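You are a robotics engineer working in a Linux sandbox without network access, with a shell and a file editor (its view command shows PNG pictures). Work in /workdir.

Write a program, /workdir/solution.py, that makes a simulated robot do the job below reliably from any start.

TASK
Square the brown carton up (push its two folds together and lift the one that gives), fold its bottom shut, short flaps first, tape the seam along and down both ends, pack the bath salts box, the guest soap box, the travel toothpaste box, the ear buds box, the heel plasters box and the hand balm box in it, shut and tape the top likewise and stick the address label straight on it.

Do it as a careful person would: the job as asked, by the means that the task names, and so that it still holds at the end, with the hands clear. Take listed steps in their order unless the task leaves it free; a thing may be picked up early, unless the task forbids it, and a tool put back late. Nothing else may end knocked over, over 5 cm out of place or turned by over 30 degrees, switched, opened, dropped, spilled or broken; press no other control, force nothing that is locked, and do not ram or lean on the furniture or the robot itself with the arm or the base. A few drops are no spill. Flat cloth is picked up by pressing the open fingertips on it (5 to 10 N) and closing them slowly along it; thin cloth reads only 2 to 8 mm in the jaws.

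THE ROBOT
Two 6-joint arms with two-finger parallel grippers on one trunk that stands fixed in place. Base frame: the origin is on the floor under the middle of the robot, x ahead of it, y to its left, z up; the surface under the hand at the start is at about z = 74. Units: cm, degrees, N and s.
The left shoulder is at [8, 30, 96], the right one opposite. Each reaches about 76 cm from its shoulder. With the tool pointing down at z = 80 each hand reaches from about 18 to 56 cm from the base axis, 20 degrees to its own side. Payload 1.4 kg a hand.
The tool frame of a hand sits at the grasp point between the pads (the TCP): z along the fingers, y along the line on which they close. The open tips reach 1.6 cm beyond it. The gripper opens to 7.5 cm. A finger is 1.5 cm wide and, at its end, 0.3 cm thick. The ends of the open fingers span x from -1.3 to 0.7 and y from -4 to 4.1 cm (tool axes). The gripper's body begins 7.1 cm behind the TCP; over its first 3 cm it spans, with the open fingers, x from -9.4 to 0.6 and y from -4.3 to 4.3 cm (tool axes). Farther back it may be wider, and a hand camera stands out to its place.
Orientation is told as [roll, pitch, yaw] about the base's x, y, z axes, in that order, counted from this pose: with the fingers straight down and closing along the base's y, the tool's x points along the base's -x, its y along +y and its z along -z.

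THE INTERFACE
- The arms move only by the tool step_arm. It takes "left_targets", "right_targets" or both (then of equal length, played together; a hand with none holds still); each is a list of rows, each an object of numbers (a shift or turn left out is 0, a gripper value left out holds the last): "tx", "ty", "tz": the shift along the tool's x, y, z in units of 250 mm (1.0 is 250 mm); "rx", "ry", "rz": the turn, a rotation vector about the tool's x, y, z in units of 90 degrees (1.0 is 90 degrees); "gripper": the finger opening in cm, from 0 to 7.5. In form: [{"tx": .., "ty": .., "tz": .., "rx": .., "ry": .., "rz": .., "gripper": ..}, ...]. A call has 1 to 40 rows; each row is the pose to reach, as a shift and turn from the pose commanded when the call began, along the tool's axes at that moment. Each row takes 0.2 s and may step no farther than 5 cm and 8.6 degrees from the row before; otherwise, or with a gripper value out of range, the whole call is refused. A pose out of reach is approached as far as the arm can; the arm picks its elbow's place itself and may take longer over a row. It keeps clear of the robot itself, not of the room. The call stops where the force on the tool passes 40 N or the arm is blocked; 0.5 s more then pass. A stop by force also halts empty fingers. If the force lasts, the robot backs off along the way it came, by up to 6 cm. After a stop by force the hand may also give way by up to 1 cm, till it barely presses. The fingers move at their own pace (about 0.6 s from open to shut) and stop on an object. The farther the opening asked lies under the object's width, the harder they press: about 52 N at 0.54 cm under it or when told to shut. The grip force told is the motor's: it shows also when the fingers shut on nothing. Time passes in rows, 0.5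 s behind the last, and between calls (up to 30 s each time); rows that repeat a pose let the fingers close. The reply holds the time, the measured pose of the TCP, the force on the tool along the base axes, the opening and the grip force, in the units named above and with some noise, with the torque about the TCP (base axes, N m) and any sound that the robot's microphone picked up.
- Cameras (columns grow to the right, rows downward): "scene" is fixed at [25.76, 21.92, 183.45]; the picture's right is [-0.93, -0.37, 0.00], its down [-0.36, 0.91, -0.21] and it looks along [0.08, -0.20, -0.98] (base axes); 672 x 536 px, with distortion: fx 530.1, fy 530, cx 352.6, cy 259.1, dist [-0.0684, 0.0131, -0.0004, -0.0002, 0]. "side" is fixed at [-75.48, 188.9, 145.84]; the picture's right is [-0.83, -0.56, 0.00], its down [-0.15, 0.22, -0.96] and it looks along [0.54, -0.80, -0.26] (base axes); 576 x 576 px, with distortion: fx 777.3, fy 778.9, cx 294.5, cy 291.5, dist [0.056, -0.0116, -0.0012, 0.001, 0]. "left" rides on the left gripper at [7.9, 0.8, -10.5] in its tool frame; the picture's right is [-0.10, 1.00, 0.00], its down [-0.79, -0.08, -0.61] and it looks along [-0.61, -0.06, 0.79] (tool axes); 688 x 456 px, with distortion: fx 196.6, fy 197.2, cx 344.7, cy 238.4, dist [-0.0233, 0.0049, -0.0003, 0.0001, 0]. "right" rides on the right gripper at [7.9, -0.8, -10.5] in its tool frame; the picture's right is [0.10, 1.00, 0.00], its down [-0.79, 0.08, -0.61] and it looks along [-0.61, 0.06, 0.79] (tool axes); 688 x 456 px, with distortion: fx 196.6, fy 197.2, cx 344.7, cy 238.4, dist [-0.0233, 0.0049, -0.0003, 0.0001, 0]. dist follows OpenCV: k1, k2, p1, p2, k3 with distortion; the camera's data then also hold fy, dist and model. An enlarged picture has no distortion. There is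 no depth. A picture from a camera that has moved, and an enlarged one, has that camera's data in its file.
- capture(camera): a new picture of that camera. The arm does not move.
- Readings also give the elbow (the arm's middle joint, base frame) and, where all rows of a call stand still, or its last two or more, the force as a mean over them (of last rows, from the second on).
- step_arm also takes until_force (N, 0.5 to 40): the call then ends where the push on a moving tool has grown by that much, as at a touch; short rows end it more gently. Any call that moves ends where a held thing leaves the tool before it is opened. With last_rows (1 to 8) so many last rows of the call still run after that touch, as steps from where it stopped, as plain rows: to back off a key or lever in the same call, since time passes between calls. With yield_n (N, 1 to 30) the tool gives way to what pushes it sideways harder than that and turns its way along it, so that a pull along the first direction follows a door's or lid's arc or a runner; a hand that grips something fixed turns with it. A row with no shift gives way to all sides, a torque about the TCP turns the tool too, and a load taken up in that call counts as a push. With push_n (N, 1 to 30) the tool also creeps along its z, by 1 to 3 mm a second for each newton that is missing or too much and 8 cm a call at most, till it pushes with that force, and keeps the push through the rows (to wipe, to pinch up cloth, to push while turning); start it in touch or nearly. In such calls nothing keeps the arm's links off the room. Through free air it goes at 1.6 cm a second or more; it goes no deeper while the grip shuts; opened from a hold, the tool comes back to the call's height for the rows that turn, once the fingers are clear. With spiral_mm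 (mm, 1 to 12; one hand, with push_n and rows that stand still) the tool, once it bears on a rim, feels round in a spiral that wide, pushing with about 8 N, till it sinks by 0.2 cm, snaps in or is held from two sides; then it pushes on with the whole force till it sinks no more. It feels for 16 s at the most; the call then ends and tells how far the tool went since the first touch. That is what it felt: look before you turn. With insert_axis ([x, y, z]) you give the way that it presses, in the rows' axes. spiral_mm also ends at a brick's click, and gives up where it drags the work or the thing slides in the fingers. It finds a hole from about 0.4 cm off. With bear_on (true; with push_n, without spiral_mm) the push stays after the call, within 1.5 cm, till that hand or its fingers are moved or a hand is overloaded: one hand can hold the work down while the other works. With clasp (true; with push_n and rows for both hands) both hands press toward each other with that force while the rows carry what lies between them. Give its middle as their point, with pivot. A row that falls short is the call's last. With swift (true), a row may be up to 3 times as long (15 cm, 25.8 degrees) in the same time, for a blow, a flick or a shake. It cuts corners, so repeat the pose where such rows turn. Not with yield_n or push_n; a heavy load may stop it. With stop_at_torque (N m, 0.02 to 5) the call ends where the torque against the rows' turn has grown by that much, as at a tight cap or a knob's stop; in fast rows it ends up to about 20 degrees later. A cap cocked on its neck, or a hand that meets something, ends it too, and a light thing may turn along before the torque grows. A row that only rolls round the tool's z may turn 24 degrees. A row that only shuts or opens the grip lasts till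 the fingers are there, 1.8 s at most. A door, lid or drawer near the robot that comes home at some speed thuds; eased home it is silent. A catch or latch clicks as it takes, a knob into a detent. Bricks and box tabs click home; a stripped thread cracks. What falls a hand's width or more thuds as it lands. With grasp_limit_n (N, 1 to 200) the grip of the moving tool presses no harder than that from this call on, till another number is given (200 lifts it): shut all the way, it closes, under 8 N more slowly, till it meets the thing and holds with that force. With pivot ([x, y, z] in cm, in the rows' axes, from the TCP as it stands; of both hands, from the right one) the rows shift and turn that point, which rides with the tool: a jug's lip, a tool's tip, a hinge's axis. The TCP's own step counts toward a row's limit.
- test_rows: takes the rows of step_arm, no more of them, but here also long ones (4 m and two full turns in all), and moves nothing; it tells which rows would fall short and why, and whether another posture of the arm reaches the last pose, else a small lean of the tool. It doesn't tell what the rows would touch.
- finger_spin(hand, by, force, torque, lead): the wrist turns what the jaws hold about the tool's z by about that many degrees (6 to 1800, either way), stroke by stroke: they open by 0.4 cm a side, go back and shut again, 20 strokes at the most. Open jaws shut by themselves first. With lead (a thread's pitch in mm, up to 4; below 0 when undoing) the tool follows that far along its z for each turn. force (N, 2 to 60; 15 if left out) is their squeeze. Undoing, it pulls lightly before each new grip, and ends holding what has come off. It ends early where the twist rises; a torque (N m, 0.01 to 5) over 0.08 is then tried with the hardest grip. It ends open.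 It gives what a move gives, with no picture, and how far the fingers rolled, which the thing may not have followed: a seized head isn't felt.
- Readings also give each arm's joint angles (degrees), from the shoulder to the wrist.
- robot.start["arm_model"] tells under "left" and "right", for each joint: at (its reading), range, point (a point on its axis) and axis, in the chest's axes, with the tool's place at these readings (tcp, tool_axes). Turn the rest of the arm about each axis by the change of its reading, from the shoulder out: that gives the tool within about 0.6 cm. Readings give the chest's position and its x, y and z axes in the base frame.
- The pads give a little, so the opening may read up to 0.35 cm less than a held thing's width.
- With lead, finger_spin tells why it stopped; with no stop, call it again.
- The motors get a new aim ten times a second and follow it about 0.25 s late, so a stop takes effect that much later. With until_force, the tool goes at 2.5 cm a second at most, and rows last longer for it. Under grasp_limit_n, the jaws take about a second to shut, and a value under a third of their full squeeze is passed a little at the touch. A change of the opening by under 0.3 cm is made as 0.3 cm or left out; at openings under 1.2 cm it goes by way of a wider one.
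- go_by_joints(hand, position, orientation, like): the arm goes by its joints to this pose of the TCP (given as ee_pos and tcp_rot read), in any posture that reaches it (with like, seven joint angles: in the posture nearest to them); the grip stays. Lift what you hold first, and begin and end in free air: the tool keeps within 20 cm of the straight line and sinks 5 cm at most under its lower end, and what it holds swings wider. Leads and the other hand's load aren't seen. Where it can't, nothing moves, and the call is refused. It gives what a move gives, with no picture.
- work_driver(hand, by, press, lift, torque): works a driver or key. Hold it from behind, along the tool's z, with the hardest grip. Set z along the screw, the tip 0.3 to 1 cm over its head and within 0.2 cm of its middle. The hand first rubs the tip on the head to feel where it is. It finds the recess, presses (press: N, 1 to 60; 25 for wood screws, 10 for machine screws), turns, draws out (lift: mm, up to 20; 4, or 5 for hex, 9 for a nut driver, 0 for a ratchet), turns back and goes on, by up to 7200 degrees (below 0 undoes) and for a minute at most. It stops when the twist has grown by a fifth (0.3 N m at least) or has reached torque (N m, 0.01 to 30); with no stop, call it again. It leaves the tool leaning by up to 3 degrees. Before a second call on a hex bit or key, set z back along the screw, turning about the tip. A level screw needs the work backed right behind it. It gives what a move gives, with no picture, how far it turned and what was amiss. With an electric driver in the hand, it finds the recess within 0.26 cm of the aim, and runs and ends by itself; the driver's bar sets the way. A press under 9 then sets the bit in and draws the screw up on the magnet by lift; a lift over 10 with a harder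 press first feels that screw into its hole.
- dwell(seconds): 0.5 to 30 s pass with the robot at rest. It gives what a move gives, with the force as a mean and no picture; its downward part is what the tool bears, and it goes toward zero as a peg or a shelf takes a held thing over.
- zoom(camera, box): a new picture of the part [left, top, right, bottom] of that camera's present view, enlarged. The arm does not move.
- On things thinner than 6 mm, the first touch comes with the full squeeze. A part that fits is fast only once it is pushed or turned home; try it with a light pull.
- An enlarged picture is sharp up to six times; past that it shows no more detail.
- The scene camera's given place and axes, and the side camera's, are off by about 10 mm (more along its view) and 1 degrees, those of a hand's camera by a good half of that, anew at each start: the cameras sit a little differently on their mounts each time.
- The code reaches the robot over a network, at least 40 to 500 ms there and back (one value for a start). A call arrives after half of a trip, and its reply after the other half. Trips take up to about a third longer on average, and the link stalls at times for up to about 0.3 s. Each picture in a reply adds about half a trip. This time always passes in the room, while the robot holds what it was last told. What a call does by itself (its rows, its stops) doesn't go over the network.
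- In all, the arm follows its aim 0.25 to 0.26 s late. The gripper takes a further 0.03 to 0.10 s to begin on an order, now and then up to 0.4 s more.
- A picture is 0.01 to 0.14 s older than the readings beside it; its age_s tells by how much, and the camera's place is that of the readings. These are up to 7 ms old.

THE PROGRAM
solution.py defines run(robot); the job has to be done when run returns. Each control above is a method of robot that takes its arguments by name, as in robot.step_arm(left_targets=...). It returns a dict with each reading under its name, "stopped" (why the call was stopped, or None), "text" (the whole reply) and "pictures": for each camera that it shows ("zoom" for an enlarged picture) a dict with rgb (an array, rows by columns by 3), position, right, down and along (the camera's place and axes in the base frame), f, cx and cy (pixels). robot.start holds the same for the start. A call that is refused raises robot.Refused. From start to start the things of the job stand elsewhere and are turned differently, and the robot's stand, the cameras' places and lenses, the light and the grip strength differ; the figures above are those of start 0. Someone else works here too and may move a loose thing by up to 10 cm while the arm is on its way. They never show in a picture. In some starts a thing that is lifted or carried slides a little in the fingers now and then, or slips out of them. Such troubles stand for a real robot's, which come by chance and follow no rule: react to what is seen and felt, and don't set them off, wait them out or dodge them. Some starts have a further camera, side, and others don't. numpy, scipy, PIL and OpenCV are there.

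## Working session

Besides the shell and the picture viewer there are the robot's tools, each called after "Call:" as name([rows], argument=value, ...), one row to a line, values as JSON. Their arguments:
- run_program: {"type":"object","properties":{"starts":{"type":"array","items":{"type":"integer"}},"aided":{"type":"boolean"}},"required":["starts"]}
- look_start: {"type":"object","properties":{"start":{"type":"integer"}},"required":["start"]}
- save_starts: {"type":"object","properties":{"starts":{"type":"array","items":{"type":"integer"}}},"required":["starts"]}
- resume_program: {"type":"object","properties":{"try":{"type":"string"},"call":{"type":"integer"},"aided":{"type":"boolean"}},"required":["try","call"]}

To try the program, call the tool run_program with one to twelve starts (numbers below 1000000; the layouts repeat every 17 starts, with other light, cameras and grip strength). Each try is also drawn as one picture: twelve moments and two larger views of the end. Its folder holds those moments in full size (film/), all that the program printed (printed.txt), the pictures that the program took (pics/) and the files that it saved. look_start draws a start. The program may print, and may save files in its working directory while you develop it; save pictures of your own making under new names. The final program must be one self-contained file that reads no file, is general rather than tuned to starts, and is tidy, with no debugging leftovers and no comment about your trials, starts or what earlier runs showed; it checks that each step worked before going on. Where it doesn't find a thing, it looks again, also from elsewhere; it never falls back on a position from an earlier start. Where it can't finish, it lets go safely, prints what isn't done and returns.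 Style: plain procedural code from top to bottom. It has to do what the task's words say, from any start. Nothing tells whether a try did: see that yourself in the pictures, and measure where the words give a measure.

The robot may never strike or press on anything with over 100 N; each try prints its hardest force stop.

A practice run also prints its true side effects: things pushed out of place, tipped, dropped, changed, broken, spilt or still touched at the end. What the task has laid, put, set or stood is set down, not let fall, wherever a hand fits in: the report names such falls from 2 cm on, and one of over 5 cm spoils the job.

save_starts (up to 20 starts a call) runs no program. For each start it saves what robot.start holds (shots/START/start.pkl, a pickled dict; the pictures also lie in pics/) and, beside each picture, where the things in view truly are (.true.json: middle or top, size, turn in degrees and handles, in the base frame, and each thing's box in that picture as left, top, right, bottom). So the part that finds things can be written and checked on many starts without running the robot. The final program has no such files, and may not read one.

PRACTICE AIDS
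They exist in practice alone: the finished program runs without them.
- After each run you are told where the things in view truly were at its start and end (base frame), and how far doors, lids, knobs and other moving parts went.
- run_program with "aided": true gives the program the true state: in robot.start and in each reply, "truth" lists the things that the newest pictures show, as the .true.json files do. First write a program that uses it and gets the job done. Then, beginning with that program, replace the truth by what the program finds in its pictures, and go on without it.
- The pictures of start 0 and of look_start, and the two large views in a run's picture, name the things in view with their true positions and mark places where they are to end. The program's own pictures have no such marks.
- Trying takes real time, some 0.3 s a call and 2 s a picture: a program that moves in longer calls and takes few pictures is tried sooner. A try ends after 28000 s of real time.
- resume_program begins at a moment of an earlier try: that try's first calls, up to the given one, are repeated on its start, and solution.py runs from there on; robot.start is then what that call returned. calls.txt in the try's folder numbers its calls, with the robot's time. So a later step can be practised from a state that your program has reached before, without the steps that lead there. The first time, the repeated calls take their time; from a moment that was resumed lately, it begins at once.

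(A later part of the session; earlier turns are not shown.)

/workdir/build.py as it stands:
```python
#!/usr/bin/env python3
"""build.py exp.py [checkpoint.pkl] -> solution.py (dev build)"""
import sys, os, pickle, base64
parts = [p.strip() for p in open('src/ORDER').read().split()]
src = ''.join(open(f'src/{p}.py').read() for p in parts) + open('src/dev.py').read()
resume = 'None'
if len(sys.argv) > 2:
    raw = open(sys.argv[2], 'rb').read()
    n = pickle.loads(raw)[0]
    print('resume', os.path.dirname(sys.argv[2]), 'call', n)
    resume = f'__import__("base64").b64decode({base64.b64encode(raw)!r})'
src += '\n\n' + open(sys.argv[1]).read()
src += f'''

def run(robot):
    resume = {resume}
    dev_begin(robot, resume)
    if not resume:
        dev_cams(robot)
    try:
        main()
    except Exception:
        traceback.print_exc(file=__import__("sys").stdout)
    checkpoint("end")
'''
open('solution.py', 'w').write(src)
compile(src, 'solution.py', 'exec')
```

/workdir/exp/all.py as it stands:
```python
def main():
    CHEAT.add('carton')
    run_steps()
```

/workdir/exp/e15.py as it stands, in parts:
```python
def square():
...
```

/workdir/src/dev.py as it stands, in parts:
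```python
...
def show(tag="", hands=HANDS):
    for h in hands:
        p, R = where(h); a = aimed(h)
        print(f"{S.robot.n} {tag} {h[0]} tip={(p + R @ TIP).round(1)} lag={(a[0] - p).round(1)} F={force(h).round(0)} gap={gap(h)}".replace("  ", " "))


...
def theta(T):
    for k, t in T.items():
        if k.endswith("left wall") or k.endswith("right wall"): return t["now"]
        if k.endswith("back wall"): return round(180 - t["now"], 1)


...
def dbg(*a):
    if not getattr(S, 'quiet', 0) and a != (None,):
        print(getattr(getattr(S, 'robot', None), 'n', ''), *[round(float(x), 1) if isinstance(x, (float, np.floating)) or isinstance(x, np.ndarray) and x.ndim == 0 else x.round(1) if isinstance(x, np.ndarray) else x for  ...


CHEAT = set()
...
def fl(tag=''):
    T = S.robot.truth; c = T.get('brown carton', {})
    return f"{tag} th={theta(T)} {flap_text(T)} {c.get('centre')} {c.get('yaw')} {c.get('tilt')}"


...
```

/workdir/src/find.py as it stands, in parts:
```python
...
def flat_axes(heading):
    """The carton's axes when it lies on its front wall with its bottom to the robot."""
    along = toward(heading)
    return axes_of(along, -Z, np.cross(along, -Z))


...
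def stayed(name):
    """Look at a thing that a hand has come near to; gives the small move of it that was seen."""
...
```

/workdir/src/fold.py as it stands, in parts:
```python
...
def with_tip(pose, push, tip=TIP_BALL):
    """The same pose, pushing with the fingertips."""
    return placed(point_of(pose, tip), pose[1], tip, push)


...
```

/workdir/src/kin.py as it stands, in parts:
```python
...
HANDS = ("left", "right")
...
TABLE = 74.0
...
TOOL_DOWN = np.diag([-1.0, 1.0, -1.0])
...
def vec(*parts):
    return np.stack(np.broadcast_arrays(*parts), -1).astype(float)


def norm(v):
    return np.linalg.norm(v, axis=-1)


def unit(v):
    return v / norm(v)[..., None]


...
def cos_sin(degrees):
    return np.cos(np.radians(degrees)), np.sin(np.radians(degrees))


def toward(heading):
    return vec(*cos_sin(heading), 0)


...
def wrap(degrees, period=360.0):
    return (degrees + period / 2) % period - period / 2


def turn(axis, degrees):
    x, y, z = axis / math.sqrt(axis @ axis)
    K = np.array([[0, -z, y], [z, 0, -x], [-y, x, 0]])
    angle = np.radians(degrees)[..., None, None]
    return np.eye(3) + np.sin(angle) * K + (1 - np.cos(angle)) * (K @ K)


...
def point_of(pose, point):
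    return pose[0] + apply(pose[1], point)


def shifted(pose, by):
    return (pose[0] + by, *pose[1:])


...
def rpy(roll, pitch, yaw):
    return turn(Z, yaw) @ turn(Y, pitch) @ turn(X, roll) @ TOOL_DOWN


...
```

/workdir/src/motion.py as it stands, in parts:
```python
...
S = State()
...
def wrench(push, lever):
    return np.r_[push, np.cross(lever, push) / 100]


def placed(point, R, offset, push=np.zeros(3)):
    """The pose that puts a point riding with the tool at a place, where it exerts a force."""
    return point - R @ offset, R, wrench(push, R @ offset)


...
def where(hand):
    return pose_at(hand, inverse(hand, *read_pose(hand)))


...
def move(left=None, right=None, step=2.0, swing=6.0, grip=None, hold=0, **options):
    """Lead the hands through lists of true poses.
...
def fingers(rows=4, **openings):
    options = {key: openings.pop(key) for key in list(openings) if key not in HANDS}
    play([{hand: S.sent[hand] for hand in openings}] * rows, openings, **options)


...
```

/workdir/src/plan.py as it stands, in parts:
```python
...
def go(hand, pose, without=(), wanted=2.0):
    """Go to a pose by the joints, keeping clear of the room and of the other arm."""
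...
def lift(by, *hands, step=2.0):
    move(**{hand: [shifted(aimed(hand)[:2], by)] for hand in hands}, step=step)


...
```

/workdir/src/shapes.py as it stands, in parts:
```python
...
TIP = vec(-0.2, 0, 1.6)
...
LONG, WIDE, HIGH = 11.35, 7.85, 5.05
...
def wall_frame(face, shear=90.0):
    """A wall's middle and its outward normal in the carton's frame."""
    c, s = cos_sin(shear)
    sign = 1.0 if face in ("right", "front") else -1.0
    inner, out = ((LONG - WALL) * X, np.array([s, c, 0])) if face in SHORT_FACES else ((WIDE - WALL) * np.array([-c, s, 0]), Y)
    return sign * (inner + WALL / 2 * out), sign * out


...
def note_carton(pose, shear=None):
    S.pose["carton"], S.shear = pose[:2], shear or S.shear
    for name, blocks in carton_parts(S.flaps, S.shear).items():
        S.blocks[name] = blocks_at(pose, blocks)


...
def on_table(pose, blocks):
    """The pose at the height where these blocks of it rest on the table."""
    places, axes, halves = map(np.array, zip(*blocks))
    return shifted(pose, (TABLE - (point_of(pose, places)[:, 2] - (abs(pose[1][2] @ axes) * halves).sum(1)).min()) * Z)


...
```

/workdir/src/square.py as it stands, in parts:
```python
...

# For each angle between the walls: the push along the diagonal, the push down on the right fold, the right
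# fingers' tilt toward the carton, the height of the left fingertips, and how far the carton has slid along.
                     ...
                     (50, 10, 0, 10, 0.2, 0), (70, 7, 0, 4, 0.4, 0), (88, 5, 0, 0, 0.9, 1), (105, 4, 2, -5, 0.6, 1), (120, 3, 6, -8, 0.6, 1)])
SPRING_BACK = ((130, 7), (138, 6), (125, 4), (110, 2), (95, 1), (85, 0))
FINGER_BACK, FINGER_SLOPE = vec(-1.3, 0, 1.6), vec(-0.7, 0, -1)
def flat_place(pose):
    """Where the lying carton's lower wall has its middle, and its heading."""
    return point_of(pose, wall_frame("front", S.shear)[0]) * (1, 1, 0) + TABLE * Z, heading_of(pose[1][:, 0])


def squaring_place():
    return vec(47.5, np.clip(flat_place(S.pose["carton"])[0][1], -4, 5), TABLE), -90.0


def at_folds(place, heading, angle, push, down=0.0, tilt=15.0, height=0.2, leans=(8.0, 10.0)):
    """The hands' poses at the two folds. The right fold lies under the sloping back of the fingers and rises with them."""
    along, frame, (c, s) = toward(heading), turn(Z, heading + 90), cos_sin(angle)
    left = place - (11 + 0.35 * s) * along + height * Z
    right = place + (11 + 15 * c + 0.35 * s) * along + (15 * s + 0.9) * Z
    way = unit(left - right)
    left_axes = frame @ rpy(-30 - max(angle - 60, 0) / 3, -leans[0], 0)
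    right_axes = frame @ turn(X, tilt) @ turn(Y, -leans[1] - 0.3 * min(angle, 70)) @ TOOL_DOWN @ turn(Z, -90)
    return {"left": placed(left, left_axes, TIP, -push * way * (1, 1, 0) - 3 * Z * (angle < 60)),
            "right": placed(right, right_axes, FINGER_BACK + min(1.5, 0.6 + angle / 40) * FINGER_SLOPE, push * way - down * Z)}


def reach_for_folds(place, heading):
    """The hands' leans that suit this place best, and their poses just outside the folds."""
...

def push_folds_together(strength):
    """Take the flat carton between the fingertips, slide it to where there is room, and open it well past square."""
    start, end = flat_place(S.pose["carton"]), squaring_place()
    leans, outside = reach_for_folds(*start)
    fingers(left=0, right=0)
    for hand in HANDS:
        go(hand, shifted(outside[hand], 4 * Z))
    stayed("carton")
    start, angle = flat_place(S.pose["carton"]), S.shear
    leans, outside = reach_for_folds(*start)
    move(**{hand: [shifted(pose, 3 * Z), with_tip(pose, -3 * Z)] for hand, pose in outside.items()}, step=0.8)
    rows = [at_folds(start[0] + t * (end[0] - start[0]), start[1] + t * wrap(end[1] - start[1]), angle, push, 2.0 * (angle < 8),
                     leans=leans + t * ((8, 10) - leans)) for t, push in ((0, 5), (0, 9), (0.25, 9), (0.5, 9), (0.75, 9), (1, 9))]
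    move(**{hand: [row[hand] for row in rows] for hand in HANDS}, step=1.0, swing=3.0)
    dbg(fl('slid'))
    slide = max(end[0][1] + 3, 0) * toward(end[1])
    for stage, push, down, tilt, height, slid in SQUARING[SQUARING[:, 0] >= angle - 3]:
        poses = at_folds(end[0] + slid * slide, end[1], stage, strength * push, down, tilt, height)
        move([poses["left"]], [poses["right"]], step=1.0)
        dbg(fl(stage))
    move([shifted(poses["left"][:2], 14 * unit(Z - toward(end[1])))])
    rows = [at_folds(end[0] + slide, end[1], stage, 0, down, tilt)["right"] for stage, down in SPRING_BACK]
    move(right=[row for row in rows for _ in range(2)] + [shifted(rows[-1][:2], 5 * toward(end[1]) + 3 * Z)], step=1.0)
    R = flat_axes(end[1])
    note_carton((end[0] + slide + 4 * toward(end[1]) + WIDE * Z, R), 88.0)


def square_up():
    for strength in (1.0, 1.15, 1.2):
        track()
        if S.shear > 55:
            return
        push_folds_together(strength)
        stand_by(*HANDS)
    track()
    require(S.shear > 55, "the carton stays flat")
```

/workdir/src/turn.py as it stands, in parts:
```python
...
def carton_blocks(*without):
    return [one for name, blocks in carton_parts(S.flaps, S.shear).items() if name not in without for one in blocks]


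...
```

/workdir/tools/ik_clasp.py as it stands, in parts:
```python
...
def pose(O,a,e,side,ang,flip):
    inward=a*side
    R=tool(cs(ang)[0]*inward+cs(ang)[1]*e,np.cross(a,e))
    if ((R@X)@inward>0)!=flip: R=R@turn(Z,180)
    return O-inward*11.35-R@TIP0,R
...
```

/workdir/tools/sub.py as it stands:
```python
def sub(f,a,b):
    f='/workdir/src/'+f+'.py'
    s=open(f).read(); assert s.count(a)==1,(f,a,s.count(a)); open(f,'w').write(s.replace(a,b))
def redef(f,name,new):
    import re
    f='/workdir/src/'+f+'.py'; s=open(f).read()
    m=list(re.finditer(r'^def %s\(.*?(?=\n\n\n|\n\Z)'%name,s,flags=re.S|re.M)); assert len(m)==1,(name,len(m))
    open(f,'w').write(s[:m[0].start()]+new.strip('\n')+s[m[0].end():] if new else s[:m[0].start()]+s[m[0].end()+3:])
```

Call:
resume_program(try="runs/080_start5", call=158, aided=true)

```text
start 5: the program ran to its end; ended at 382 s after 28 calls; force stops 0; side effects: parcel is still touched; parcel back is still touched; picture: runs/081_start5/film.png
truly, at the start (base frame, cm): brown carton middle [50.3, 3.5, 74.2], turned -90.0 degrees; bath salts box middle [52.3, 31.6, 76.0], turned -140.0 degrees; brown carton inside top [45.8, 3.5, 81.8], turned -90.0 degrees; guest soap box middle [43.6, 20.6, 75.5], turned 149.0 degrees; travel toothpaste box middle [70.2, 3.2, 75.4], turned -93.0 degrees; ear buds box middle [60.4, -30.4, 75.9], turned 28.0 degrees; heel plasters box middle [54.5, 46.1, 75.2], turned -149.0 degrees; hand balm box middle [46.7, -31.2, 76.0], turned -75.0 degrees; address label middle [69.8, 25.5, 81.5], turned -74.0 degrees; brown carton back bottom flap middle [41.3, -11.5, 75.1], turned to 0.0 degrees (shut 90.0, open 0.0); brown carton right bottom flap middle [41.7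, -15.0, 74.4], turned to -0.0 degrees (shut 90.0, open 0.0); brown carton back wall middle [50.2, -11.5, 75.1], turned to 178.0 degrees (shut 90.0, open 0.0); brown carton front bottom flap middle [41.4, 3.5, 74.2], turned to 0.0 degrees (shut 90.0, open 0.0); brown carton left bottom flap middle [41.8, 7.0, 74.8], turned to 0.0 degrees (shut 90.0, open 0.0); brown carton left wall middle [50.3, 7.0, 74.8], turned to 2.0 degrees (shut 90.0, open 0.0); brown carton back top flap middle [59.1, -11.5, 75.1], turned to 0.0 degrees (shut 90.0, open 0.0)
truly, at the end (base frame, cm): brown carton middle [47.2, 1.9, 74.2], turned -84.0 degrees; bath salts box middle [52.3, 31.6, 76.0], turned -140.0 degrees; brown carton inside top [42.7, 1.5, 81.9], turned -84.0 degrees; guest soap box middle [40.0, 39.8, 75.5], turned -163.0 degrees; travel toothpaste box middle [52.7, 56.0, 75.4], turned 23.0 degrees; ear buds box middle [63.6, -35.9, 75.9], turned -7.0 degrees; heel plasters box middle [54.5, 46.1, 75.2], turned -149.0 degrees; hand balm box middle [48.1, -36.0, 76.0], turned 172.0 degrees; address label middle [69.8, 25.5, 81.5], turned -74.0 degrees; brown carton left wall middle [46.8, 5.5, 75.2], turned to 4.5 degrees (shut 90.0, open 0.0); brown carton right wall middle [49.0, -16.5, 74.8], turned to 4.5 degrees (shut 90.0, open 0.0); brown carton left bottom flap middle [38.4, 4.6, 75.2], turned to 0.0 degrees (shut 90.0, open 0.0); brown carton right bottom flap middle [40.5, -17.3, 74.8], turned to -0.0 degrees (shut 90.0, open 0.0); brown carton back wall middle [48.6, -13.0, 75.7], turned to 175.5 degrees (shut 90.0, open 0.0); brown carton left top flap middle [55.3, 6.3, 75.2], turned to 0.0 degrees (shut 90.0, open 0.0); brown carton right top flap middle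 [57.4, -15.7, 74.8], turned to -0.0 degrees (shut 90.0, open 0.0)
truly, parts that move: brown carton back bottom flap turns from 90 (shut) to 0 (open) degrees: 0 at the start, 0 to 0 on the way, 0 at the end; brown carton right bottom flap turns from 90 (shut) to 0 (open) degrees: -0 at the start, -0 to -0 on the way, -0 at the end; brown carton back wall turns from 90 (shut) to 0 (open) degrees: 178 at the start, 175.4 to 178 on the way, 175.5 at the end; brown carton front bottom flap turns from 90 (shut) to 0 (open) degrees: 0 at the start, 0 to 0 on the way, 0 at the end; brown carton left bottom flap turns from 90 (shut) to 0 (open) degrees: 0 at the start, 0 to 0 on the way, 0 at the end; brown carton left wall turns from 90 (shut) to 0 (open) degrees: 2 at the start, 2 to 4.6 on the way, 4.5 at the end; brown carton back top flap turns from 90 (shut) to 0 (open) degrees: 0 at the start, 0 to 0 on the way, 0 at the end; brown carton left top flap turns from 90 (shut) to 0 (open) degrees: 0 at the start, 0 to 0 on the way, 0 at the end
161 TRACK true [50.2 -4.  74.6] hd -90 up [-0. -1. -0.] th 2  | prior (-0.0,0.2,0.0) hd 0.2 sh 0  | seen (-0.1,0.1,0.1) hd 0.1 sh 1  0.94
167 TRACK true [50.2 -4.  74.6] hd -90 up [-0. -1. -0.] th 2  | prior (0.0,-0.0,-0.0) hd -0.1 sh 0  | seen (0.0,0.1,0.1) hd 0.2 sh 0  0.96
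168 down l tip=[49.4 14.5 74.7] lag=[ 0.8 -0.3 0.2] F=[-4. 0. 7.] gap=4.0
168 down r tip=[ 49.5 -22.4 74.7] lag=[0.5 0.3 0.2] F=[-1. -0. 7.] gap=3.98
169 sq l tip=[49.7 11. 75. ] lag=[0.5 1.5 0. ] F=[-5. 7. 3.] gap=4.05
169 sq r tip=[ 49.5 -21.3 74.9] lag=[0.5 0.6 0.1] F=[ 4. -12.  5.] gap=4.06
169  th=2.0  [50.3, 2.1, 74.2] -90.0 0
170 slid l tip=[49. 10.9 75. ] lag=[-1.7 -0.1 -0. ] F=[8. 9. 2.] gap=4.06
170 slid r tip=[ 49.3 -21.5 74.9] lag=[ 0.7 -0.8 0.1] F=[-8. -6. 5.] gap=4.05
170  th=2.0  [50.2, 2.1, 74.2] -90.0 0
171 slid l tip=[46.4 10. 75. ] lag=[-2. -1. -0.] F=[6. 9. 1.] gap=4.1
171 slid r tip=[ 49.1 -22.3 74.9] lag=[ 0.9 -1.5 0. ] F=[-5. -4. 4.] gap=4.03
171  th=2.0  [48.2, 1.4, 74.2] -85.0 0
172 off th=2.0  [47.4, 0.8, 74.2] -83.0 0
175 TRACK true [48.3 -6.7 74.6] hd -83 up [-0. -1. -0.] th 2  | prior (1.9,2.7,0.0) hd -7.1 sh 0  | seen (0.2,0.2,0.1) hd 0.2 sh 0  0.88
175 folds left 10.0 2.5
175 folds right 10.0 2.5
== checkpoint pre at call 178 t=372.9
179 down l tip=[45.2 14.1 74. ] lag=[ 0.6 -0.6 0.2] F=[-5. 2. 9.] gap=0.0
179 down r tip=[ 49.9 -28.3 74. ] lag=[1.1 0.2 0.4] F=[0. 0. 6.] gap=0.0
180 6 l tip=[45.3 12.9 74. ] lag=[ 0.7 -1.1 0.2] F=[-8. 11. 11.] gap=0.0
180 6 r tip=[ 50. -24.1 74.2] lag=[ 0.7 -2.2 0.2] F=[ 5. -3. -1.] gap=0.0
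180 2 th=2.0  [47.2, 2.1, 74.2] -82.0 0
181 12 l tip=[45.3 12.7 74.1] lag=[ 0.7 -0.9 0.1] F=[-4. 16. 9.] gap=0.0
181 12 r tip=[ 49.9 -23.9 74.2] lag=[ 0.8 -2.3 0.2] F=[ 1. -8. -0.] gap=0.0
181 2 th=2.0  [47.3, 2.1, 74.2] -83.0 0
182 16 l tip=[45.4 12.6 74.2] lag=[ 0.7 -0.8 0. ] F=[-3. 18. 7.] gap=0.0
182 16 r tip=[ 49.4 -23.8 74.4] lag=[ 1.4 -2.4 1. ] F=[ 4. -12. -2.] gap=0.0
182 6 th=2.0  [47.3, 2.1, 74.2] -84.0 0
183 20 l tip=[45.3 12.5 74.2] lag=[ 0.7 -0.7 -0. ] F=[-1. 22. 7.] gap=0.0
183 20 r tip=[ 49.1 -23.7 75. ] lag=[ 1.7 -2.5 1.1] F=[ 1. -17. -0.] gap=0.0
183 9 th=2.0  [47.2, 2.1, 74.4] -84.0 1
184 24 l tip=[45.4 12.3 74.2] lag=[ 0.6 -0.5 -0. ] F=[-4. 26. 11.] gap=0.0
184 24 r tip=[ 48.9 -23.6 75. ] lag=[ 1.9 -2.5 1.1] F=[ 8. -20. -2.] gap=0.0
184 9 th=4.6  [47.2, 2.0, 74.2] -84.0 0
== checkpoint end at call 186 t=381.8
```

```bash
cd /workdir; cat > exp/q2.py <<'E'
def main():
    CHEAT.add('carton')
    start=flat_place(S.pose['carton']); end=vec(41,3,TABLE),-100.
    leans, outside = reach_for_folds(*start)
    move(**{hand: [shifted(pose, 3 * Z), with_tip(pose, -4 * Z)] for hand, pose in outside.items()}, step=0.8); show('down')
    def to(a,b,ts):
      for t in ts:
        poses = at_folds(a[0]+t*(b[0]-a[0]),a[1]+t*(b[1]-a[1]), 2, 12)
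        poses['left']=(*poses['left'][:2], poses['left'][2]+wrench(2*Z,poses['left'][1]@TIP))
        move([poses["left"]], [poses["right"]], step=1.0); show(t); dbg(fl())
    to(start,end,(0,0.5,1)); start=vec(47.5,0,TABLE),-90.
    to(end,start,(0.5,1))
    for stage,push,down,tilt,height in ((2,14,0,15,.2),(9,22,0,15,.2),(15,28,0,15,.2),(21,25,0,15,.2),(30,18,0,14,.2),(50,11,0,10,.2),(70,8,0,4,.4)):
        poses = at_folds(*start, stage, push,down,tilt,height)
        poses['left']=(*poses['left'][:2], poses['left'][2]+wrench(-3*Z,poses['left'][1]@TIP))
        move([poses["left"]], [poses["right"]], step=1.0,hold=1); show(push); dbg(fl(stage), norm(point_of(where('left'),TIP)-point_of(where('right'),FINGER_BACK)))
E
python3 build.py exp/q2.py runs/081_start5/ck_pre.pkl
```

```text
resume runs/081_start5 call 178
```

Call:
resume_program(try="runs/081_start5", call=178, aided=true)

```text
start 5: the program ran to its end; ended at 395 s after 13 calls; force stops 0; side effects: parcel right is still touched; parcel left is still touched; picture: runs/082_start5/film.png
truly, at the start (base frame, cm): brown carton middle [50.3, 3.5, 74.2], turned -90.0 degrees; bath salts box middle [52.3, 31.6, 76.0], turned -140.0 degrees; brown carton inside top [45.8, 3.5, 81.8], turned -90.0 degrees; guest soap box middle [43.6, 20.6, 75.5], turned 149.0 degrees; travel toothpaste box middle [70.2, 3.2, 75.4], turned -93.0 degrees; ear buds box middle [60.4, -30.4, 75.9], turned 28.0 degrees; heel plasters box middle [54.5, 46.1, 75.2], turned -149.0 degrees; hand balm box middle [46.7, -31.2, 76.0], turned -75.0 degrees; address label middle [69.8, 25.5, 81.5], turned -74.0 degrees; brown carton back bottom flap middle [41.3, -11.5, 75.1], turned to 0.0 degrees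 (shut 90.0, open 0.0); brown carton right bottom flap middle [41.7, -15.0, 74.4], turned to -0.0 degrees (shut 90.0, open 0.0); brown carton back wall middle [50.2, -11.5, 75.1], turned to 178.0 degrees (shut 90.0, open 0.0); brown carton front bottom flap middle [41.4, 3.5, 74.2], turned to 0.0 degrees (shut 90.0, open 0.0); brown carton left bottom flap middle [41.8, 7.0, 74.8], turned to 0.0 degrees (shut 90.0, open 0.0); brown carton left wall middle [50.3, 7.0, 74.8], turned to 2.0 degrees (shut 90.0, open 0.0); brown carton back top flap middle [59.1, -11.5, 75.1], turned to 0.0 degrees (shut 90.0, open 0.0)
truly, at the end (base frame, cm): brown carton middle [48.1, -0.5, 74.3], turned -86.0 degrees; bath salts box middle [52.3, 31.6, 76.0], turned -140.0 degrees; brown carton inside top [43.6, -0.9, 82.0], turned -86.0 degrees; guest soap box middle [40.0, 39.8, 75.5], turned -163.0 degrees; travel toothpaste box middle [52.7, 56.0, 75.4], turned 23.0 degrees; ear buds box middle [63.6, -35.9, 75.9], turned -7.0 degrees; heel plasters box middle [54.5, 46.1, 75.2], turned -149.0 degrees; hand balm box middle [48.1, -36.0, 76.0], turned 172.0 degrees; address label middle [69.8, 25.5, 81.5], turned -74.0 degrees; brown carton left wall middle [47.5, 8.0, 81.8], turned to 69.6 degrees (shut 90.0, open 0.0); brown carton right wall middle [49.0, -14.3, 81.3], turned to 69.6 degrees (shut 90.0, open 0.0); brown carton left bottom flap middle [39.0, 7.4, 81.8], turned to 0.0 degrees (shut 90.0, open 0.0); brown carton right bottom flap middle [40.5, -14.9, 81.3], turned to -0.0 degrees (shut 90.0, open 0.0); brown carton left top flap middle [56.0, 8.5, 81.8], turned to 0.0 degrees (shut 90.0, open 0.0); brown carton back wall middle [48.4, -5.9, 88.7], turned to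 110.4 degrees (shut 90.0, open 0.0); brown carton right top flap middle [57.5, -13.7, 81.3], turned to -0.0 degrees (shut 90.0, open 0.0)
truly, parts that move: brown carton back bottom flap turns from 90 (shut) to 0 (open) degrees: 0 at the start, 0 to 0 on the way, 0 at the end; brown carton right bottom flap turns from 90 (shut) to 0 (open) degrees: -0 at the start, -0 to -0 on the way, -0 at the end; brown carton back wall turns from 90 (shut) to 0 (open) degrees: 178 at the start, 110.4 to 178 on the way, 110.4 at the end; brown carton front bottom flap turns from 90 (shut) to 0 (open) degrees: 0 at the start, 0 to 0 on the way, 0 at the end; brown carton left bottom flap turns from 90 (shut) to 0 (open) degrees: 0 at the start, 0 to 0 on the way, 0 at the end; brown carton left wall turns from 90 (shut) to 0 (open) degrees: 2 at the start, 2 to 69.6 on the way, 69.6 at the end; brown carton back top flap turns from 90 (shut) to 0 (open) degrees: 0 at the start, 0 to 0 on the way, 0 at the end; brown carton right wall turns from 90 (shut) to 0 (open) degrees: 2 at the start, 2 to 69.6 on the way, 69.6 at the end
5
178 folds right 10.0 2.5
179 down l tip=[45.2 14.1 74. ] lag=[ 0.7 -0.5 0.2] F=[-3. 1. 8.] gap=0.0
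179 down r tip=[ 49.8 -28.3 74.1] lag=[1.1 0.1 0.3] F=[-3. -2. 6.] gap=0.0
180 0 l tip=[45.9 11. 74.4] lag=[ 0.2 0.7 -0.2] F=[-6. 13. 1.] gap=0.0
180 0 r tip=[ 50. -25.6 74.2] lag=[ 0.7 -0.7 0.2] F=[ 4. -12.  0.] gap=0.0
180  th=2.0  [47.6, 0.3, 74.3] -83.0 0
181 0.5 l tip=[44.4 12.3 74.2] lag=[0.1 0.6 0. ] F=[3. 9. 0.] gap=0.0
181 0.5 r tip=[ 43.9 -24.7 74.4] lag=[-0.3 -0.7 0.1] F=[ 5. -10. -2.] gap=0.0
181  th=2.0  [45.8, 1.3, 74.2] -93.0 0
182 1 l tip=[43.1 13.2 74.2] lag=[-0.2 0.7 0. ] F=[-6. 8. 2.] gap=0.0
182 1 r tip=[ 36.6 -23.2 74.4] lag=[-0.2 -0.7 0. ] F=[ 2. -9. -3.] gap=0.0
182  th=2.0  [42.6, 2.2, 74.2] -102.0 0
183 0.5 l tip=[45. 11.8 74.2] lag=[0.2 0.6 0.1] F=[-6. 11. 3.] gap=0.0
183 0.5 r tip=[ 41.7 -25.  74.4] lag=[ 0.3 -0.7 0. ] F=[-9. -7. 5.] gap=0.0
183  th=2.0  [44.6, 1.0, 74.2] -95.0 0
184 1 l tip=[47.3 10.4 74.2] lag=[0.2 0.6 0. ] F=[-7. 12. 2.] gap=0.0
184 1 r tip=[ 46.9 -26.6 74.3] lag=[ 0.7 -0.8 0.1] F=[-8. -9. 1.] gap=0.0
184  th=2.0  [47.6, -0.5, 74.2] -90.0 0
185 14 l tip=[47.2 10.4 74.1] lag=[0.3 0.6 0.1] F=[ 2. 13. 7.] gap=0.0
185 14 r tip=[ 47. -26.4 74.4] lag=[ 0.6 -0.9 0. ] F=[ -5. -12.  2.] gap=0.0
185 2 th=2.0  [47.6, -0.4, 74.2] -90.0 0 35.7
186 22 l tip=[47.1 10.1 74.2] lag=[0.4 0.9 0. ] F=[-2. 20. 6.] gap=0.0
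186 22 r tip=[ 46.6 -26.1 75.2] lag=[ 1. -1.1 0.8] F=[ 5. -19. -2.] gap=0.0
186 9 th=5.1  [47.7, -0.5, 74.2] -91.0 0 35.2
187 28 l tip=[47.1 9.9 74.3] lag=[ 0.4 1.1 -0. ] F=[-4. 24. 3.] gap=0.0
187 28 r tip=[ 46.5 -25.8 76.6] lag=[ 1.1 -1.2 0.8] F=[ 2. -24. -2.] gap=0.0
187 15 th=10.3  [47.7, -0.5, 74.2] -91.0 0 34.8
188 25 l tip=[47.1 10.1 74.2] lag=[0.4 1. 0. ] F=[ 1. 19. 4.] gap=0.0
188 25 r tip=[ 46.6 -25.6 77.9] lag=[ 1.1 -1.  0.8] F=[ 5. -22.  2.] gap=0.0
188 21 th=15.6  [47.7, -0.5, 74.2] -91.0 0 34.9
189 18 l tip=[47.1 10.3 74.1] lag=[0.4 0.8 0.1] F=[-2. 12. 6.] gap=0.0
189 18 r tip=[ 47. -25.2 80. ] lag=[ 0.9 -0.7 0.7] F=[ 2. -15.  2.] gap=0.0
189 30 th=24.0  [47.6, -0.5, 74.2] -90.0 0 35.0
190 11 l tip=[47.1 10.5 74. ] lag=[0.4 0.7 0.2] F=[2. 5. 7.] gap=0.0
190 11 r tip=[ 47.7 -22.5 84.4] lag=[ 0.4 -0.3 0.2] F=[ 2. -8. 3.] gap=0.0
190 50 th=44.4  [47.7, -0.5, 74.3] -88.0 1 33.7
191 8 l tip=[47.1 10.7 74.1] lag=[0.4 0.6 0.3] F=[ 1. 2. -0.] gap=0.0
191 8 r tip=[ 48.5 -17.3 88.2] lag=[-0.2 -1.2 -0.6] F=[ 0. -4. 3.] gap=0.0
191 70 th=69.6  [48.1, -0.5, 74.3] -86.0 1 30.4
== checkpoint end at call 191 t=395.0
```

```bash
cd /workdir; python3 - <<'E'
exec(open('/workdir/tools/sub.py').read())
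s=open('src/square.py').read()
a=s.index("# For each angle"); b=s.index("SPRING_BACK =")
s=s[:a]+'''# For each angle between the walls: the push along the diagonal, the pushes down on the left and the right fold, the
# right fingers' tilt toward the carton, the height of the left fingertips, and how far the carton has slid along.
SQUARING = np.array([(2, 14, 6, 0, 15, 0.2, 0), (9, 22, 6, 0, 15, 0.2, 0), (15, 28, 6, 0, 15, 0.2, 0), (21, 25, 6, 0, 15, 0.2, 0),
                     (30, 18, 6, 0, 14, 0.2, 0), (50, 11, 4, 0, 10, 0.2, 0), (70, 7, 2, 0, 4, 0.4, 0), (88, 5, 0, 0, 0, 0.9, 1),
                     (105, 4, 0, 2, -5, 0.6, 1), (120, 3, 0, 6, -8, 0.6, 1)])
'''+s[b:]
open('src/square.py','w').write(s)
sub('square','def at_folds(place, heading, angle, push, down=0.0, tilt','def at_folds(place, heading, angle, push, left_down=1.0, down=0.0, tilt')
sub('square','- 3 * Z * (angle < 60))','- left_down * Z)')
redef('square','push_folds_together','''
def move_both(rows, **options):
    move(**{hand: [row[hand] for row in rows] for hand in HANDS}, **options)


def hands_apart():
    return norm(point_of(where("left"), TIP) - point_of(where("right"), FINGER_BACK))


def slide_flat_carton(target):
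    """Take the lying carton between the fingertips and slide it to a place and heading."""
    fingers(left=0, right=0)
    for hand, pose in reach_for_folds(*flat_place(S.pose["carton"]))[1].items():
        go(hand, shifted(pose, 4 * Z))
    stayed("carton")
    place, heading = flat_place(S.pose["carton"])
    leans, outside = reach_for_folds(place, heading)
    move(**{hand: [shifted(pose, 3 * Z), with_tip(pose, -3 * Z)] for hand, pose in outside.items()}, step=0.8)
    move_both([at_folds(place + t * (target[0] - place), heading + t * wrap(target[1] - heading), S.shear, push * (1 - S.shear / 100),
                        leans=leans + t * ((8, 10) - leans)) for t, push in ((0, 6), (0, 12), (0.25, 12), (0.5, 12), (0.75, 12), (1, 12))],
              step=1.0, swing=3.0)
    R = flat_axes(target[1])
    note_carton(on_table((target[0] - R @ wall_frame("front", S.shear)[0], R), carton_blocks()))
    dbg(fl('slid'))


def push_folds_together(strength):
    """Push the folds together, lift the right one and lead it on well past square, since the creases spring back."""
    place, heading = squaring_place()
    slide_flat_carton((place, heading))
    slide, rows, span = max(place[1] + 3, 0) * toward(heading), [], hands_apart()
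    for angle, push, *others, slid in SQUARING[SQUARING[:, 0] >= S.shear - 3]:
        rows.append(at_folds(place + slid * slide, heading, angle, strength * push, *others))
        move_both(rows[-1:], step=1.0, hold=1)
        dbg(fl(angle), hands_apart())
        if angle == 50 and S.shear < 10 and hands_apart() > span - 0.9:
            move_both([at_folds(place, heading, angle, 11) for angle in (30, 15, 2)] + [reach_for_folds(place, heading)[1]], step=1.0)
            return lift(4 * Z, *HANDS)
    move([shifted(rows[-1]["left"][:2], 14 * unit(Z - toward(heading)))])
    rows = [at_folds(place + slide, heading, angle, 0, 0, down, -8)["right"] for angle, down in SPRING_BACK]
    move(right=[row for row in rows for _ in range(2)] + [shifted(rows[-1][:2], 5 * toward(heading) + 3 * Z)], step=1.0)
    note_carton((place + slide + WIDE * Z, flat_axes(heading)), 88.0)
''')
sub('square','(1.0, 1.15, 1.2)','(1.0, 1.12, 1.2)')
E
python3 build.py exp/all.py runs/080_start5/ck_03.pkl; for n in 0 1 2 3 4 5 6 7 8 9 10 11 12 13 14 15 16; do echo "== $n $(grep -E 'FAILED' tmp/dry/$n.txt) $(grep -A3 Traceback tmp/dry/$n.txt | grep -o 'line.*' | tr '\n' ' ') $(tail -1 tmp/dry/$n.txt | cut -c1-40)"; done
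```

```text
resume runs/080_start5 call 158
== 0   DONE put the tape gun back cpu 0 sim 33
== 1   DONE put the tape gun back cpu 0 sim 35
== 2   DONE put the tape gun back cpu 0 sim 33
== 3   DONE put the tape gun back cpu 0 sim 34
== 4   DONE put the tape gun back cpu 0 sim 33
== 5 FAILED tape the top Trouble('a place is out of reach') line 1934, in roll_tape line 302, in move line 25, in require  FAILED tape the top Trouble('a place is 
== 6   DONE put the tape gun back cpu 0 sim 35
== 7   DONE put the tape gun back cpu 0 sim 34
== 8 FAILED tape the top Trouble('a place is out of reach') line 1934, in roll_tape line 302, in move line 25, in require  FAILED tape the top Trouble('a place is 
== 9   DONE put the tape gun back cpu 0 sim 33
== 10 FAILED stand the carton upright Trouble('the arm finds no free way') line 1670, in reach_in line 642, in go line 623, in route  FAILED stand the carton upright Trouble(
== 11   DONE put the tape gun back cpu 0 sim 35
== 12   DONE put the tape gun back cpu 0 sim 34
== 13   DONE put the tape gun back cpu 0 sim 34
== 14   DONE put the tape gun back cpu 0 sim 33
== 15 FAILED tape the top Trouble('a place is out of reach') line 1934, in roll_tape line 302, in move line 25, in require  FAILED tape the top Trouble('a place is 
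== 16 FAILED lay the carton over Trouble('a place is out of reach') line 644, in go line 302, in move line 25, in require  FAILED lay the carton over Trouble('a pl
```

Call:
resume_program(try="runs/080_start5", call=158, aided=true)

```text
start 5: the program ran to its end; ended at 1001 s after 255 calls; force stops 0; side effects: parcel left top is still touched; parcel back bottom is still touched; picture: runs/083_start5/film.png
truly, at the start (base frame, cm): brown carton middle [50.3, 3.5, 74.2], turned -90.0 degrees; bath salts box middle [52.3, 31.6, 76.0], turned -140.0 degrees; brown carton inside top [45.8, 3.5, 81.8], turned -90.0 degrees; guest soap box middle [43.6, 20.6, 75.5], turned 149.0 degrees; travel toothpaste box middle [70.2, 3.2, 75.4], turned -93.0 degrees; ear buds box middle [60.4, -30.4, 75.9], turned 28.0 degrees; heel plasters box middle [54.5, 46.1, 75.2], turned -149.0 degrees; hand balm box middle [46.7, -31.2, 76.0], turned -75.0 degrees; address label middle [69.8, 25.5, 81.5], turned -74.0 degrees; brown carton back bottom flap middle [41.3, -11.5, 75.1], turned to 0.0 degrees (shut 90.0, open 0.0); brown carton right bottom flap middle [41.7, -15.0, 74.4], turned to -0.0 degrees (shut 90.0, open 0.0); brown carton back wall middle [50.2, -11.5, 75.1], turned to 178.0 degrees (shut 90.0, open 0.0); brown carton front bottom flap middle [41.4, 3.5, 74.2], turned to 0.0 degrees (shut 90.0, open 0.0); brown carton left bottom flap middle [41.8, 7.0, 74.8], turned to 0.0 degrees (shut 90.0, open 0.0); brown carton left wall middle [50.3, 7.0, 74.8], turned to 2.0 degrees (shut 90.0, open 0.0); brown carton back top flap middle [59.1, -11.5, 75.1], turned to 0.0 degrees (shut 90.0, open 0.0)
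truly, at the end (base frame, cm): brown carton middle [45.7, -14.6, 86.6], turned -28.0 degrees; bath salts box middle [52.3, 31.6, 76.0], turned -140.0 degrees; brown carton inside top [49.3, -7.8, 91.1], turned -28.0 degrees; guest soap box middle [40.0, 39.8, 75.5], turned -163.0 degrees; travel toothpaste box middle [52.7, 56.0, 75.4], turned 23.0 degrees; ear buds box middle [63.6, -35.9, 75.9], turned -7.0 degrees; heel plasters box middle [54.5, 46.1, 75.2], turned -149.0 degrees; hand balm box middle [48.1, -36.0, 76.0], turned 172.0 degrees; address label middle [69.8, 25.5, 81.5], turned -74.0 degrees; brown carton back bottom flap middle [51.7, -4.7, 91.7], turned to 90.3 degrees (shut 90.0, open 0.0); brown carton left top flap middle [40.5, -3.1, 78.2], turned to 12.9 degrees (shut 90.0, open 0.0); brown carton back wall middle [53.5, -1.3, 86.6], turned to 92.6 degrees (shut 90.0, open 0.0); brown carton front bottom flap middle [47.5, -11.2, 91.7], turned to 90.2 degrees (shut 90.0, open 0.0); brown carton right bottom flap middle [56.2, -11.2, 91.3], turned to 90.6 degrees (shut 90.0, open 0.0); brown carton left bottom flap middle [43.0, -4.6, 91.3], turned to 90.1 degrees (shut 90.0, open 0.0); brown carton left wall middle [39.7, -2.7, 86.6], turned to 87.4 degrees (shut 90.0, open 0.0)
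truly, parts that move: brown carton back bottom flap turns from 90 (shut) to 0 (open) degrees: 0 at the start, -10.7 to 90.3 on the way, 90.3 at the end; brown carton right bottom flap turns from 90 (shut) to 0 (open) degrees: -0 at the start, -0.2 to 149.3 on the way, 90.6 at the end; brown carton back wall turns from 90 (shut) to 0 (open) degrees: 178 at the start, 45.2 to 178 on the way, 92.6 at the end; brown carton front bottom flap turns from 90 (shut) to 0 (open) degrees: 0 at the start, -1.2 to 90.3 on the way, 90.2 at the end; brown carton left bottom flap turns from 90 (shut) to 0 (open) degrees: 0 at the start, -0.1 to 148.5 on the way, 90.1 at the end; brown carton left wall turns from 90 (shut) to 0 (open) degrees: 2 at the start, 2 to 134.8 on the way, 87.4 at the end; brown carton back top flap turns from 90 (shut) to 0 (open) degrees: 0 at the start, 0 to 2 on the way, 2 at the end; brown carton right wall turns from 90 (shut) to 0 (open) degrees: 2 at the start, 2 to 134.8 on the way, 87.4 at the end
n (-0.0,0.0,0.0) hd -0.2 sh 0  0.89
338 back th=87.4 bb=1 fb=53 lb=90 rb=91 [45.9, -13.7, 86.6] -28.0 90
357 TRACK true [49.5 -8.1 86.6] hd -28 up [ 0.  0. -1.] th 87 fb=53 ft=2 lb=90 rb=91 | prior (0.0,0.7,0.0) hd 0.5 sh 0  | seen (0.0,0.1,-0.0) hd -0.1 sh 0  0.93
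DONE fold the long bottom flaps cpu 3 == checkpoint 08 at call 357 t=810.8
359 SEEN gun -0.1,0.2,-2 moved 0.3
363 SEEN gun 0.0,0.0,0 moved 0.2
370 INHAND gun prior [-0.1 -0.2  0.6] seen [-0.3 -0.3  0.4] turned 4.1
372 TRACK true [49.5 -8.  86.6] hd -28 up [ 0. -0. -1.] th 87 bb=32 fb=53 lb=90 rb=91 | prior (-0.0,-0.0,-0.0) hd -0.0 sh 0  | seen (-0.0,0.1,0.0) hd -0.1 sh 0  0.96
378 press roller [-11.7   0.2  -6.8] b=8 C [45.7, -14.6, 86.6] -28.0
  [call 379 heard: rip, rip]
  [call 380 heard: rip, rip, rip]
380 half roller [-0.2  0.   0.2] b=11 C [45.7, -14.6, 86.6] -28.0
  [call 385 heard: rip, rip, rip, rip]
385 hold 3.1
389 wall roller [12.7 -0.  -2.4] b=58 C [45.7, -14.6, 86.6] -28.0
  [call 390 heard: rip, rip]
390 down roller [12.3 -0.2 -6.5] b=56 C [45.7, -14.6, 86.6] -28.0
  [call 391 heard: snap]
391 cut roller [12.6 -1.3 -5.8] b=28 C [45.8, -14.4, 86.6] -28.0
406 TRACK true [49.6 -7.9 86.6] hd -28 up [-0. -0. -1.] th 87 bb=90 fb=90 lb=90 rb=91 | prior (-0.1,-0.2,-0.0) hd 0.1 sh 0  | seen (-0.1,0.1,-0.0) hd 0.2 sh -0 bb-12 0.76
DONE tape the bottom cpu 3 == checkpoint 09 at call 406 t=965.7
406 first_good 18 0.9
406 lay (array([50., -7., 74.]), -44) 0.9 2.4
  [call 413 text: right hand out of reach, approached as far as the arm can: row 10 (row 10: the arm would meet the other arm; short by 0.6 cm and 0.0 degrees)]
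Traceback (most recent call last):
  File "solution.py", line 2624, in run
    main()
    ~~~~^^
  File "solution.py", line 2615, in main
    run_steps()
    ~~~~~~~~~^^
  File "solution.py", line 2607, in run_steps
    step(*args)
    ~~~~^^^^^^^
  File "solution.py", line 2287, in lay_down
    lay_on_side(LYING_SPOTS)
    ~~~~~~~~~~~^^^^^^^^^^^^^
  File "solution.py", line 1760, in lay_on_side
    move(right=[shifted(pinch, -2.5 * inward), with_tip(pinch, 6 * inward)], step=0.6, hold=2)
    ~~~~^^^^^^^^^^^^^^^^^^^^^^^^^^^^^^^^^^^^^^^^^^^^^^^^^^^^^^^^^^^^^^^^^^^^^^^^^^^^^^^^^^^^^^
  File "solution.py", line 317, in move
    play(rows + rows[-1:] * hold, grip, **options)
    ~~~~^^^^^^^^^^^^^^^^^^^^^^^^^^^^^^^^^^^^^^^^^^
  File "solution.py", line 339, in play
    raise Trouble("a move was stopped")
<run_path>.Trouble: a move was stopped
== checkpoint end at call 413 t=1000.8
```

```bash
cd /workdir; grep -v "SEEN\|folds " runs/083_start5/printed.txt | head -52 | cut -c1-210 | sed 's/up \[[^]]*\]//; s/ (hd[^)]*)//g'
```

```text
161 TRACK true [50.3 -4.  74.6] hd -90  th 2  | prior (-0.0,0.2,0.0) hd 0.2 sh 0  | seen (-0.1,0.1,0.1) hd 0.1 sh 1  0.95
168 TRACK true [50.2 -4.  74.6] hd -90  th 2  | prior (0.0,-0.0,0.0) hd -0.0 sh 0  | seen (0.0,0.1,0.1) hd 0.2 sh 0  0.97
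170 slid th=2.0  [48.9, 3.0, 74.3] -92.0 1
171 2.0 th=2.0  [48.9, 3.0, 74.3] -92.0 1 35.6
172 9.0 th=2.0  [48.6, 3.0, 74.5] -94.0 0 35.2
173 15.0 th=2.0  [48.3, 3.0, 74.8] -95.0 2 34.9
174 21.0 th=2.0  [48.2, 3.0, 75.1] -95.0 3 35.1
175 30.0 th=2.0  [48.4, 3.0, 75.7] -95.0 6 35.6
176 50.0 th=2.0  [48.5, 3.3, 76.9] -94.0 13 35.8
184 TRACK true [48.3 -4.5 74.6] hd -92  th 2  | prior (-0.8,0.5,-0.0) hd 1.8 sh 0  | seen (-0.1,0.1,0.1) hd 0.1 sh 1  0.94
191 TRACK true [48.3 -4.5 74.6] hd -92  th 2  | prior (0.0,0.0,0.0) hd -0.0 sh 0  | seen (0.0,0.1,0.1) hd 0.1 sh 0  0.97
193 slid th=2.0  [48.4, 2.6, 74.2] -91.0 0
194 2.0 th=2.0  [48.3, 2.6, 74.2] -91.0 0 35.5
195 9.0 th=4.2  [48.0, 2.6, 74.2] -92.0 0 34.9
196 15.0 th=9.9  [48.0, 2.6, 74.2] -93.0 0 34.5
197 21.0 th=14.5  [48.0, 2.6, 74.2] -93.0 0 34.7
198 30.0 th=21.3  [48.0, 2.6, 74.2] -92.0 0 34.8
199 50.0 th=41.4  [48.1, 2.5, 74.2] -92.0 0 33.7
200 70.0 th=69.2  [48.1, 2.6, 74.3] -88.0 1 30.4
201 88.0 th=86.4  [48.5, -3.0, 74.5] -87.0 2 27.2
202 105.0 th=104.8  [48.4, -3.2, 74.4] -86.0 1 23.3
203 120.0 th=134.8 lt=2 [48.3, -6.0, 75.1] -88.0 5 19.1
211 TRACK true [48.1 -7.8 81.8] hd -85  th 88  | prior (-0.6,4.8,0.0) hd -5.0 sh 0  | seen (-0.1,0.0,0.0) hd 0.1 sh 0  0.9
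DONE square the carton up cpu 2 == checkpoint 04 at call 211 t=457.2
214 TRACK true [48.1 -7.8 81.8] hd -85  th 88  | prior (0.0,0.0,0.0) hd 0.0 sh 0  | seen (-0.1,0.0,0.0) hd 0.2 sh 1  0.91
214 first_good 1 1.5
214 raise (array([44., -5., 74.]), -65) 1.5
220 TRACK true [48.1 -7.8 81.8] hd -85  th 88  | prior (-0.0,-0.0,-0.0) hd -0.2 sh 0  | seen (-0.0,0.0,0.0) hd -0.3 sh 1  0.88
223 carried th=85.3 bb=1 [36.8, -7.2, 86.6] -65.0 90
230 TRACK true [44.  -4.6 86.6] hd -65  th 85  | prior (-0.0,-0.4,-0.0) hd 0.3 sh 2  | seen (0.0,0.1,-0.0) hd -0.1 sh -0  0.97
DONE stand the carton on its top cpu 5 == checkpoint 05 at call 230 t=503.6
230 carry left 3.3
230 carry right 2.8
237 TRACK true [44.  -4.6 86.6] hd -65  th 85  | prior (-0.0,-0.0,0.0) hd 0.0 sh 0  | seen (0.0,-0.0,0.0) hd 0.3 sh 0  0.94
248 TRACK true [43.5 -5.  86.6] hd -63  th 88  | prior (0.5,-0.0,-0.0) hd -1.9 sh 2  | seen (-0.0,0.1,-0.0) hd 0.1 sh -0  0.92
DONE set the carton square cpu 1 == checkpoint 06 at call 248 t=544.2
248 break short 2.0
255 TRACK true [43.5 -5.  86.6] hd -63  th 88  | prior (-0.0,0.0,0.0) hd 0.0 sh 0  | seen (0.0,0.0,0.0) hd 0.3 sh 0  0.86
266 left th=88.2 lb=92 rb=1 [36.5, -8.9, 86.6] -62.0 90
267 backing 2.8
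279 right th=87.5 bb=-2 fb=-1 lb=46 rb=103 [36.3, -8.3, 86.6] -63.0 90
286 TRACK true [43.2 -4.7 86.6] hd -63  th 87 fb=-1 lb=46 rb=53 | prior (0.3,-0.3,-0.0) hd -0.1 sh 1 rb-8 | seen (-0.0,0.1,-0.0) hd 0.1 sh 0  0.91
286 overbend 0.6
293 held th=87.5 lb=148 lt=1 rb=149 [36.2, -7.8, 86.6] -63.0 90
301 TRACK true [43.2 -4.6 86.6] hd -63  th 87 fb=-1 lb=94 rb=94 | prior (-0.0,-0.0,-0.0) hd 0.1 sh -0 lb-4 rb-4 | seen (-0.0,0.1,0.0) hd 0.2 sh 0 rb-3 0.92
DONE fold the short bottom flaps cpu 6 == checkpoint 07 at call 301 t=681.0
301 first_good 1 2.2
301 slide left 9.0
307 TRACK true [43.2 -4.6 86.6] hd -63  th 87 bb=-2 fb=-1 lb=94 lt=1 rb=94 | prior (-0.0,-0.0,-0.0) hd -0.0 sh 0  | seen (0.0,0.1,0.0) hd -0.1 sh 0  0.89
310 carried th=87.4 fb=-1 lb=90 rb=91 [45.7, -14.0, 86.6] -27.0 90
317 TRACK true [49.5 -7.4 86.6] hd -27  th 87 fb=-1 lb=90 rb=91 | prior (0.5,0.4,-0.0) hd 1.4 sh 0 lb+4 rb+3 | seen (0.0,0.0,-0.0) hd 0.0 sh 0 lb+4 rb+3 0.87
317 break long 2.3
```

```bash
cd /workdir; cat > exp/q3.py <<'E'
def folds(place, heading, angle, push, tilt, dz, roll, lz, ldown=6, out=0):
    along, frame, (c, s) = toward(heading), turn(Z, heading + 90), cos_sin(angle)
    left = place - (11 + out + 0.35 * s) * along + (0.2+lz) * Z
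    right = place + (11 + out + 15 * c + 0.35 * s) * along + (15 * s + 0.9+dz) * Z
    way = unit(left - right)
    return {"left": placed(left, frame @ rpy(roll, -8, 0), TIP, -push * way * (1, 1, 0) - ldown * Z),
            "right": placed(right, frame @ turn(X, tilt) @ turn(Y, -10 - 0.3 * angle) @ TOOL_DOWN @ turn(Z, -90), FINGER_BACK + 0.65 * FINGER_SLOPE, push * way)}
def main():
    CHEAT.add('carton'); S.quiet=1
    place=flat_place(S.pose['carton'])
    for tilt,dz,roll,lz,ld in ((15,-.6,-30,0,6),(15,0,-30,0,6),(15,.4,-30,0,6),(5,-.6,-30,0,6),(5,0,-30,0,6),(5,.4,-30,0,6),(-5,-.3,-30,0,6),(25,-.3,-30,0,6),(10,-.3,-15,0,6),(10,-.3,-45,0,6),(10,-.3,-30,.3,0),(10,-.3,-30,0,1)):
        F=lambda a,p,**k: folds(*place,a,p,tilt,dz,roll,lz,**{'ldown':ld,**k})
        move_both([{h:shifted(p,2*Z) for h,p in F(2,0,out=1.5,ldown=0).items()},F(2,0,out=1.5),F(2,8)],step=0.8); out=[]
        z=[point_of(where(h),TIP)[2].round(1) for h in HANDS]
        for a,p in ((2,14),(9,14),(9,18),(9,22),(9,26)):
            move_both([F(a,p)],step=1,hold=1); c=S.robot.truth.get('brown carton',{}); out.append(f"{theta(S.robot.truth)}/{c.get('centre',[0,0,74])[2]-74:.1f}")
        move_both([F(2,12),F(2,0,out=1.5,ldown=0)],step=1)
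        c=S.robot.truth.get('brown carton')
        if c: place=vec(*c['centre'][:2],TABLE),c['yaw']
        print((tilt,dz,roll,lz,ld),z,*out,theta(S.robot.truth))
E
python3 build.py exp/q3.py runs/081_start5/ck_pre.pkl
```

```text
resume runs/081_start5 call 178
```

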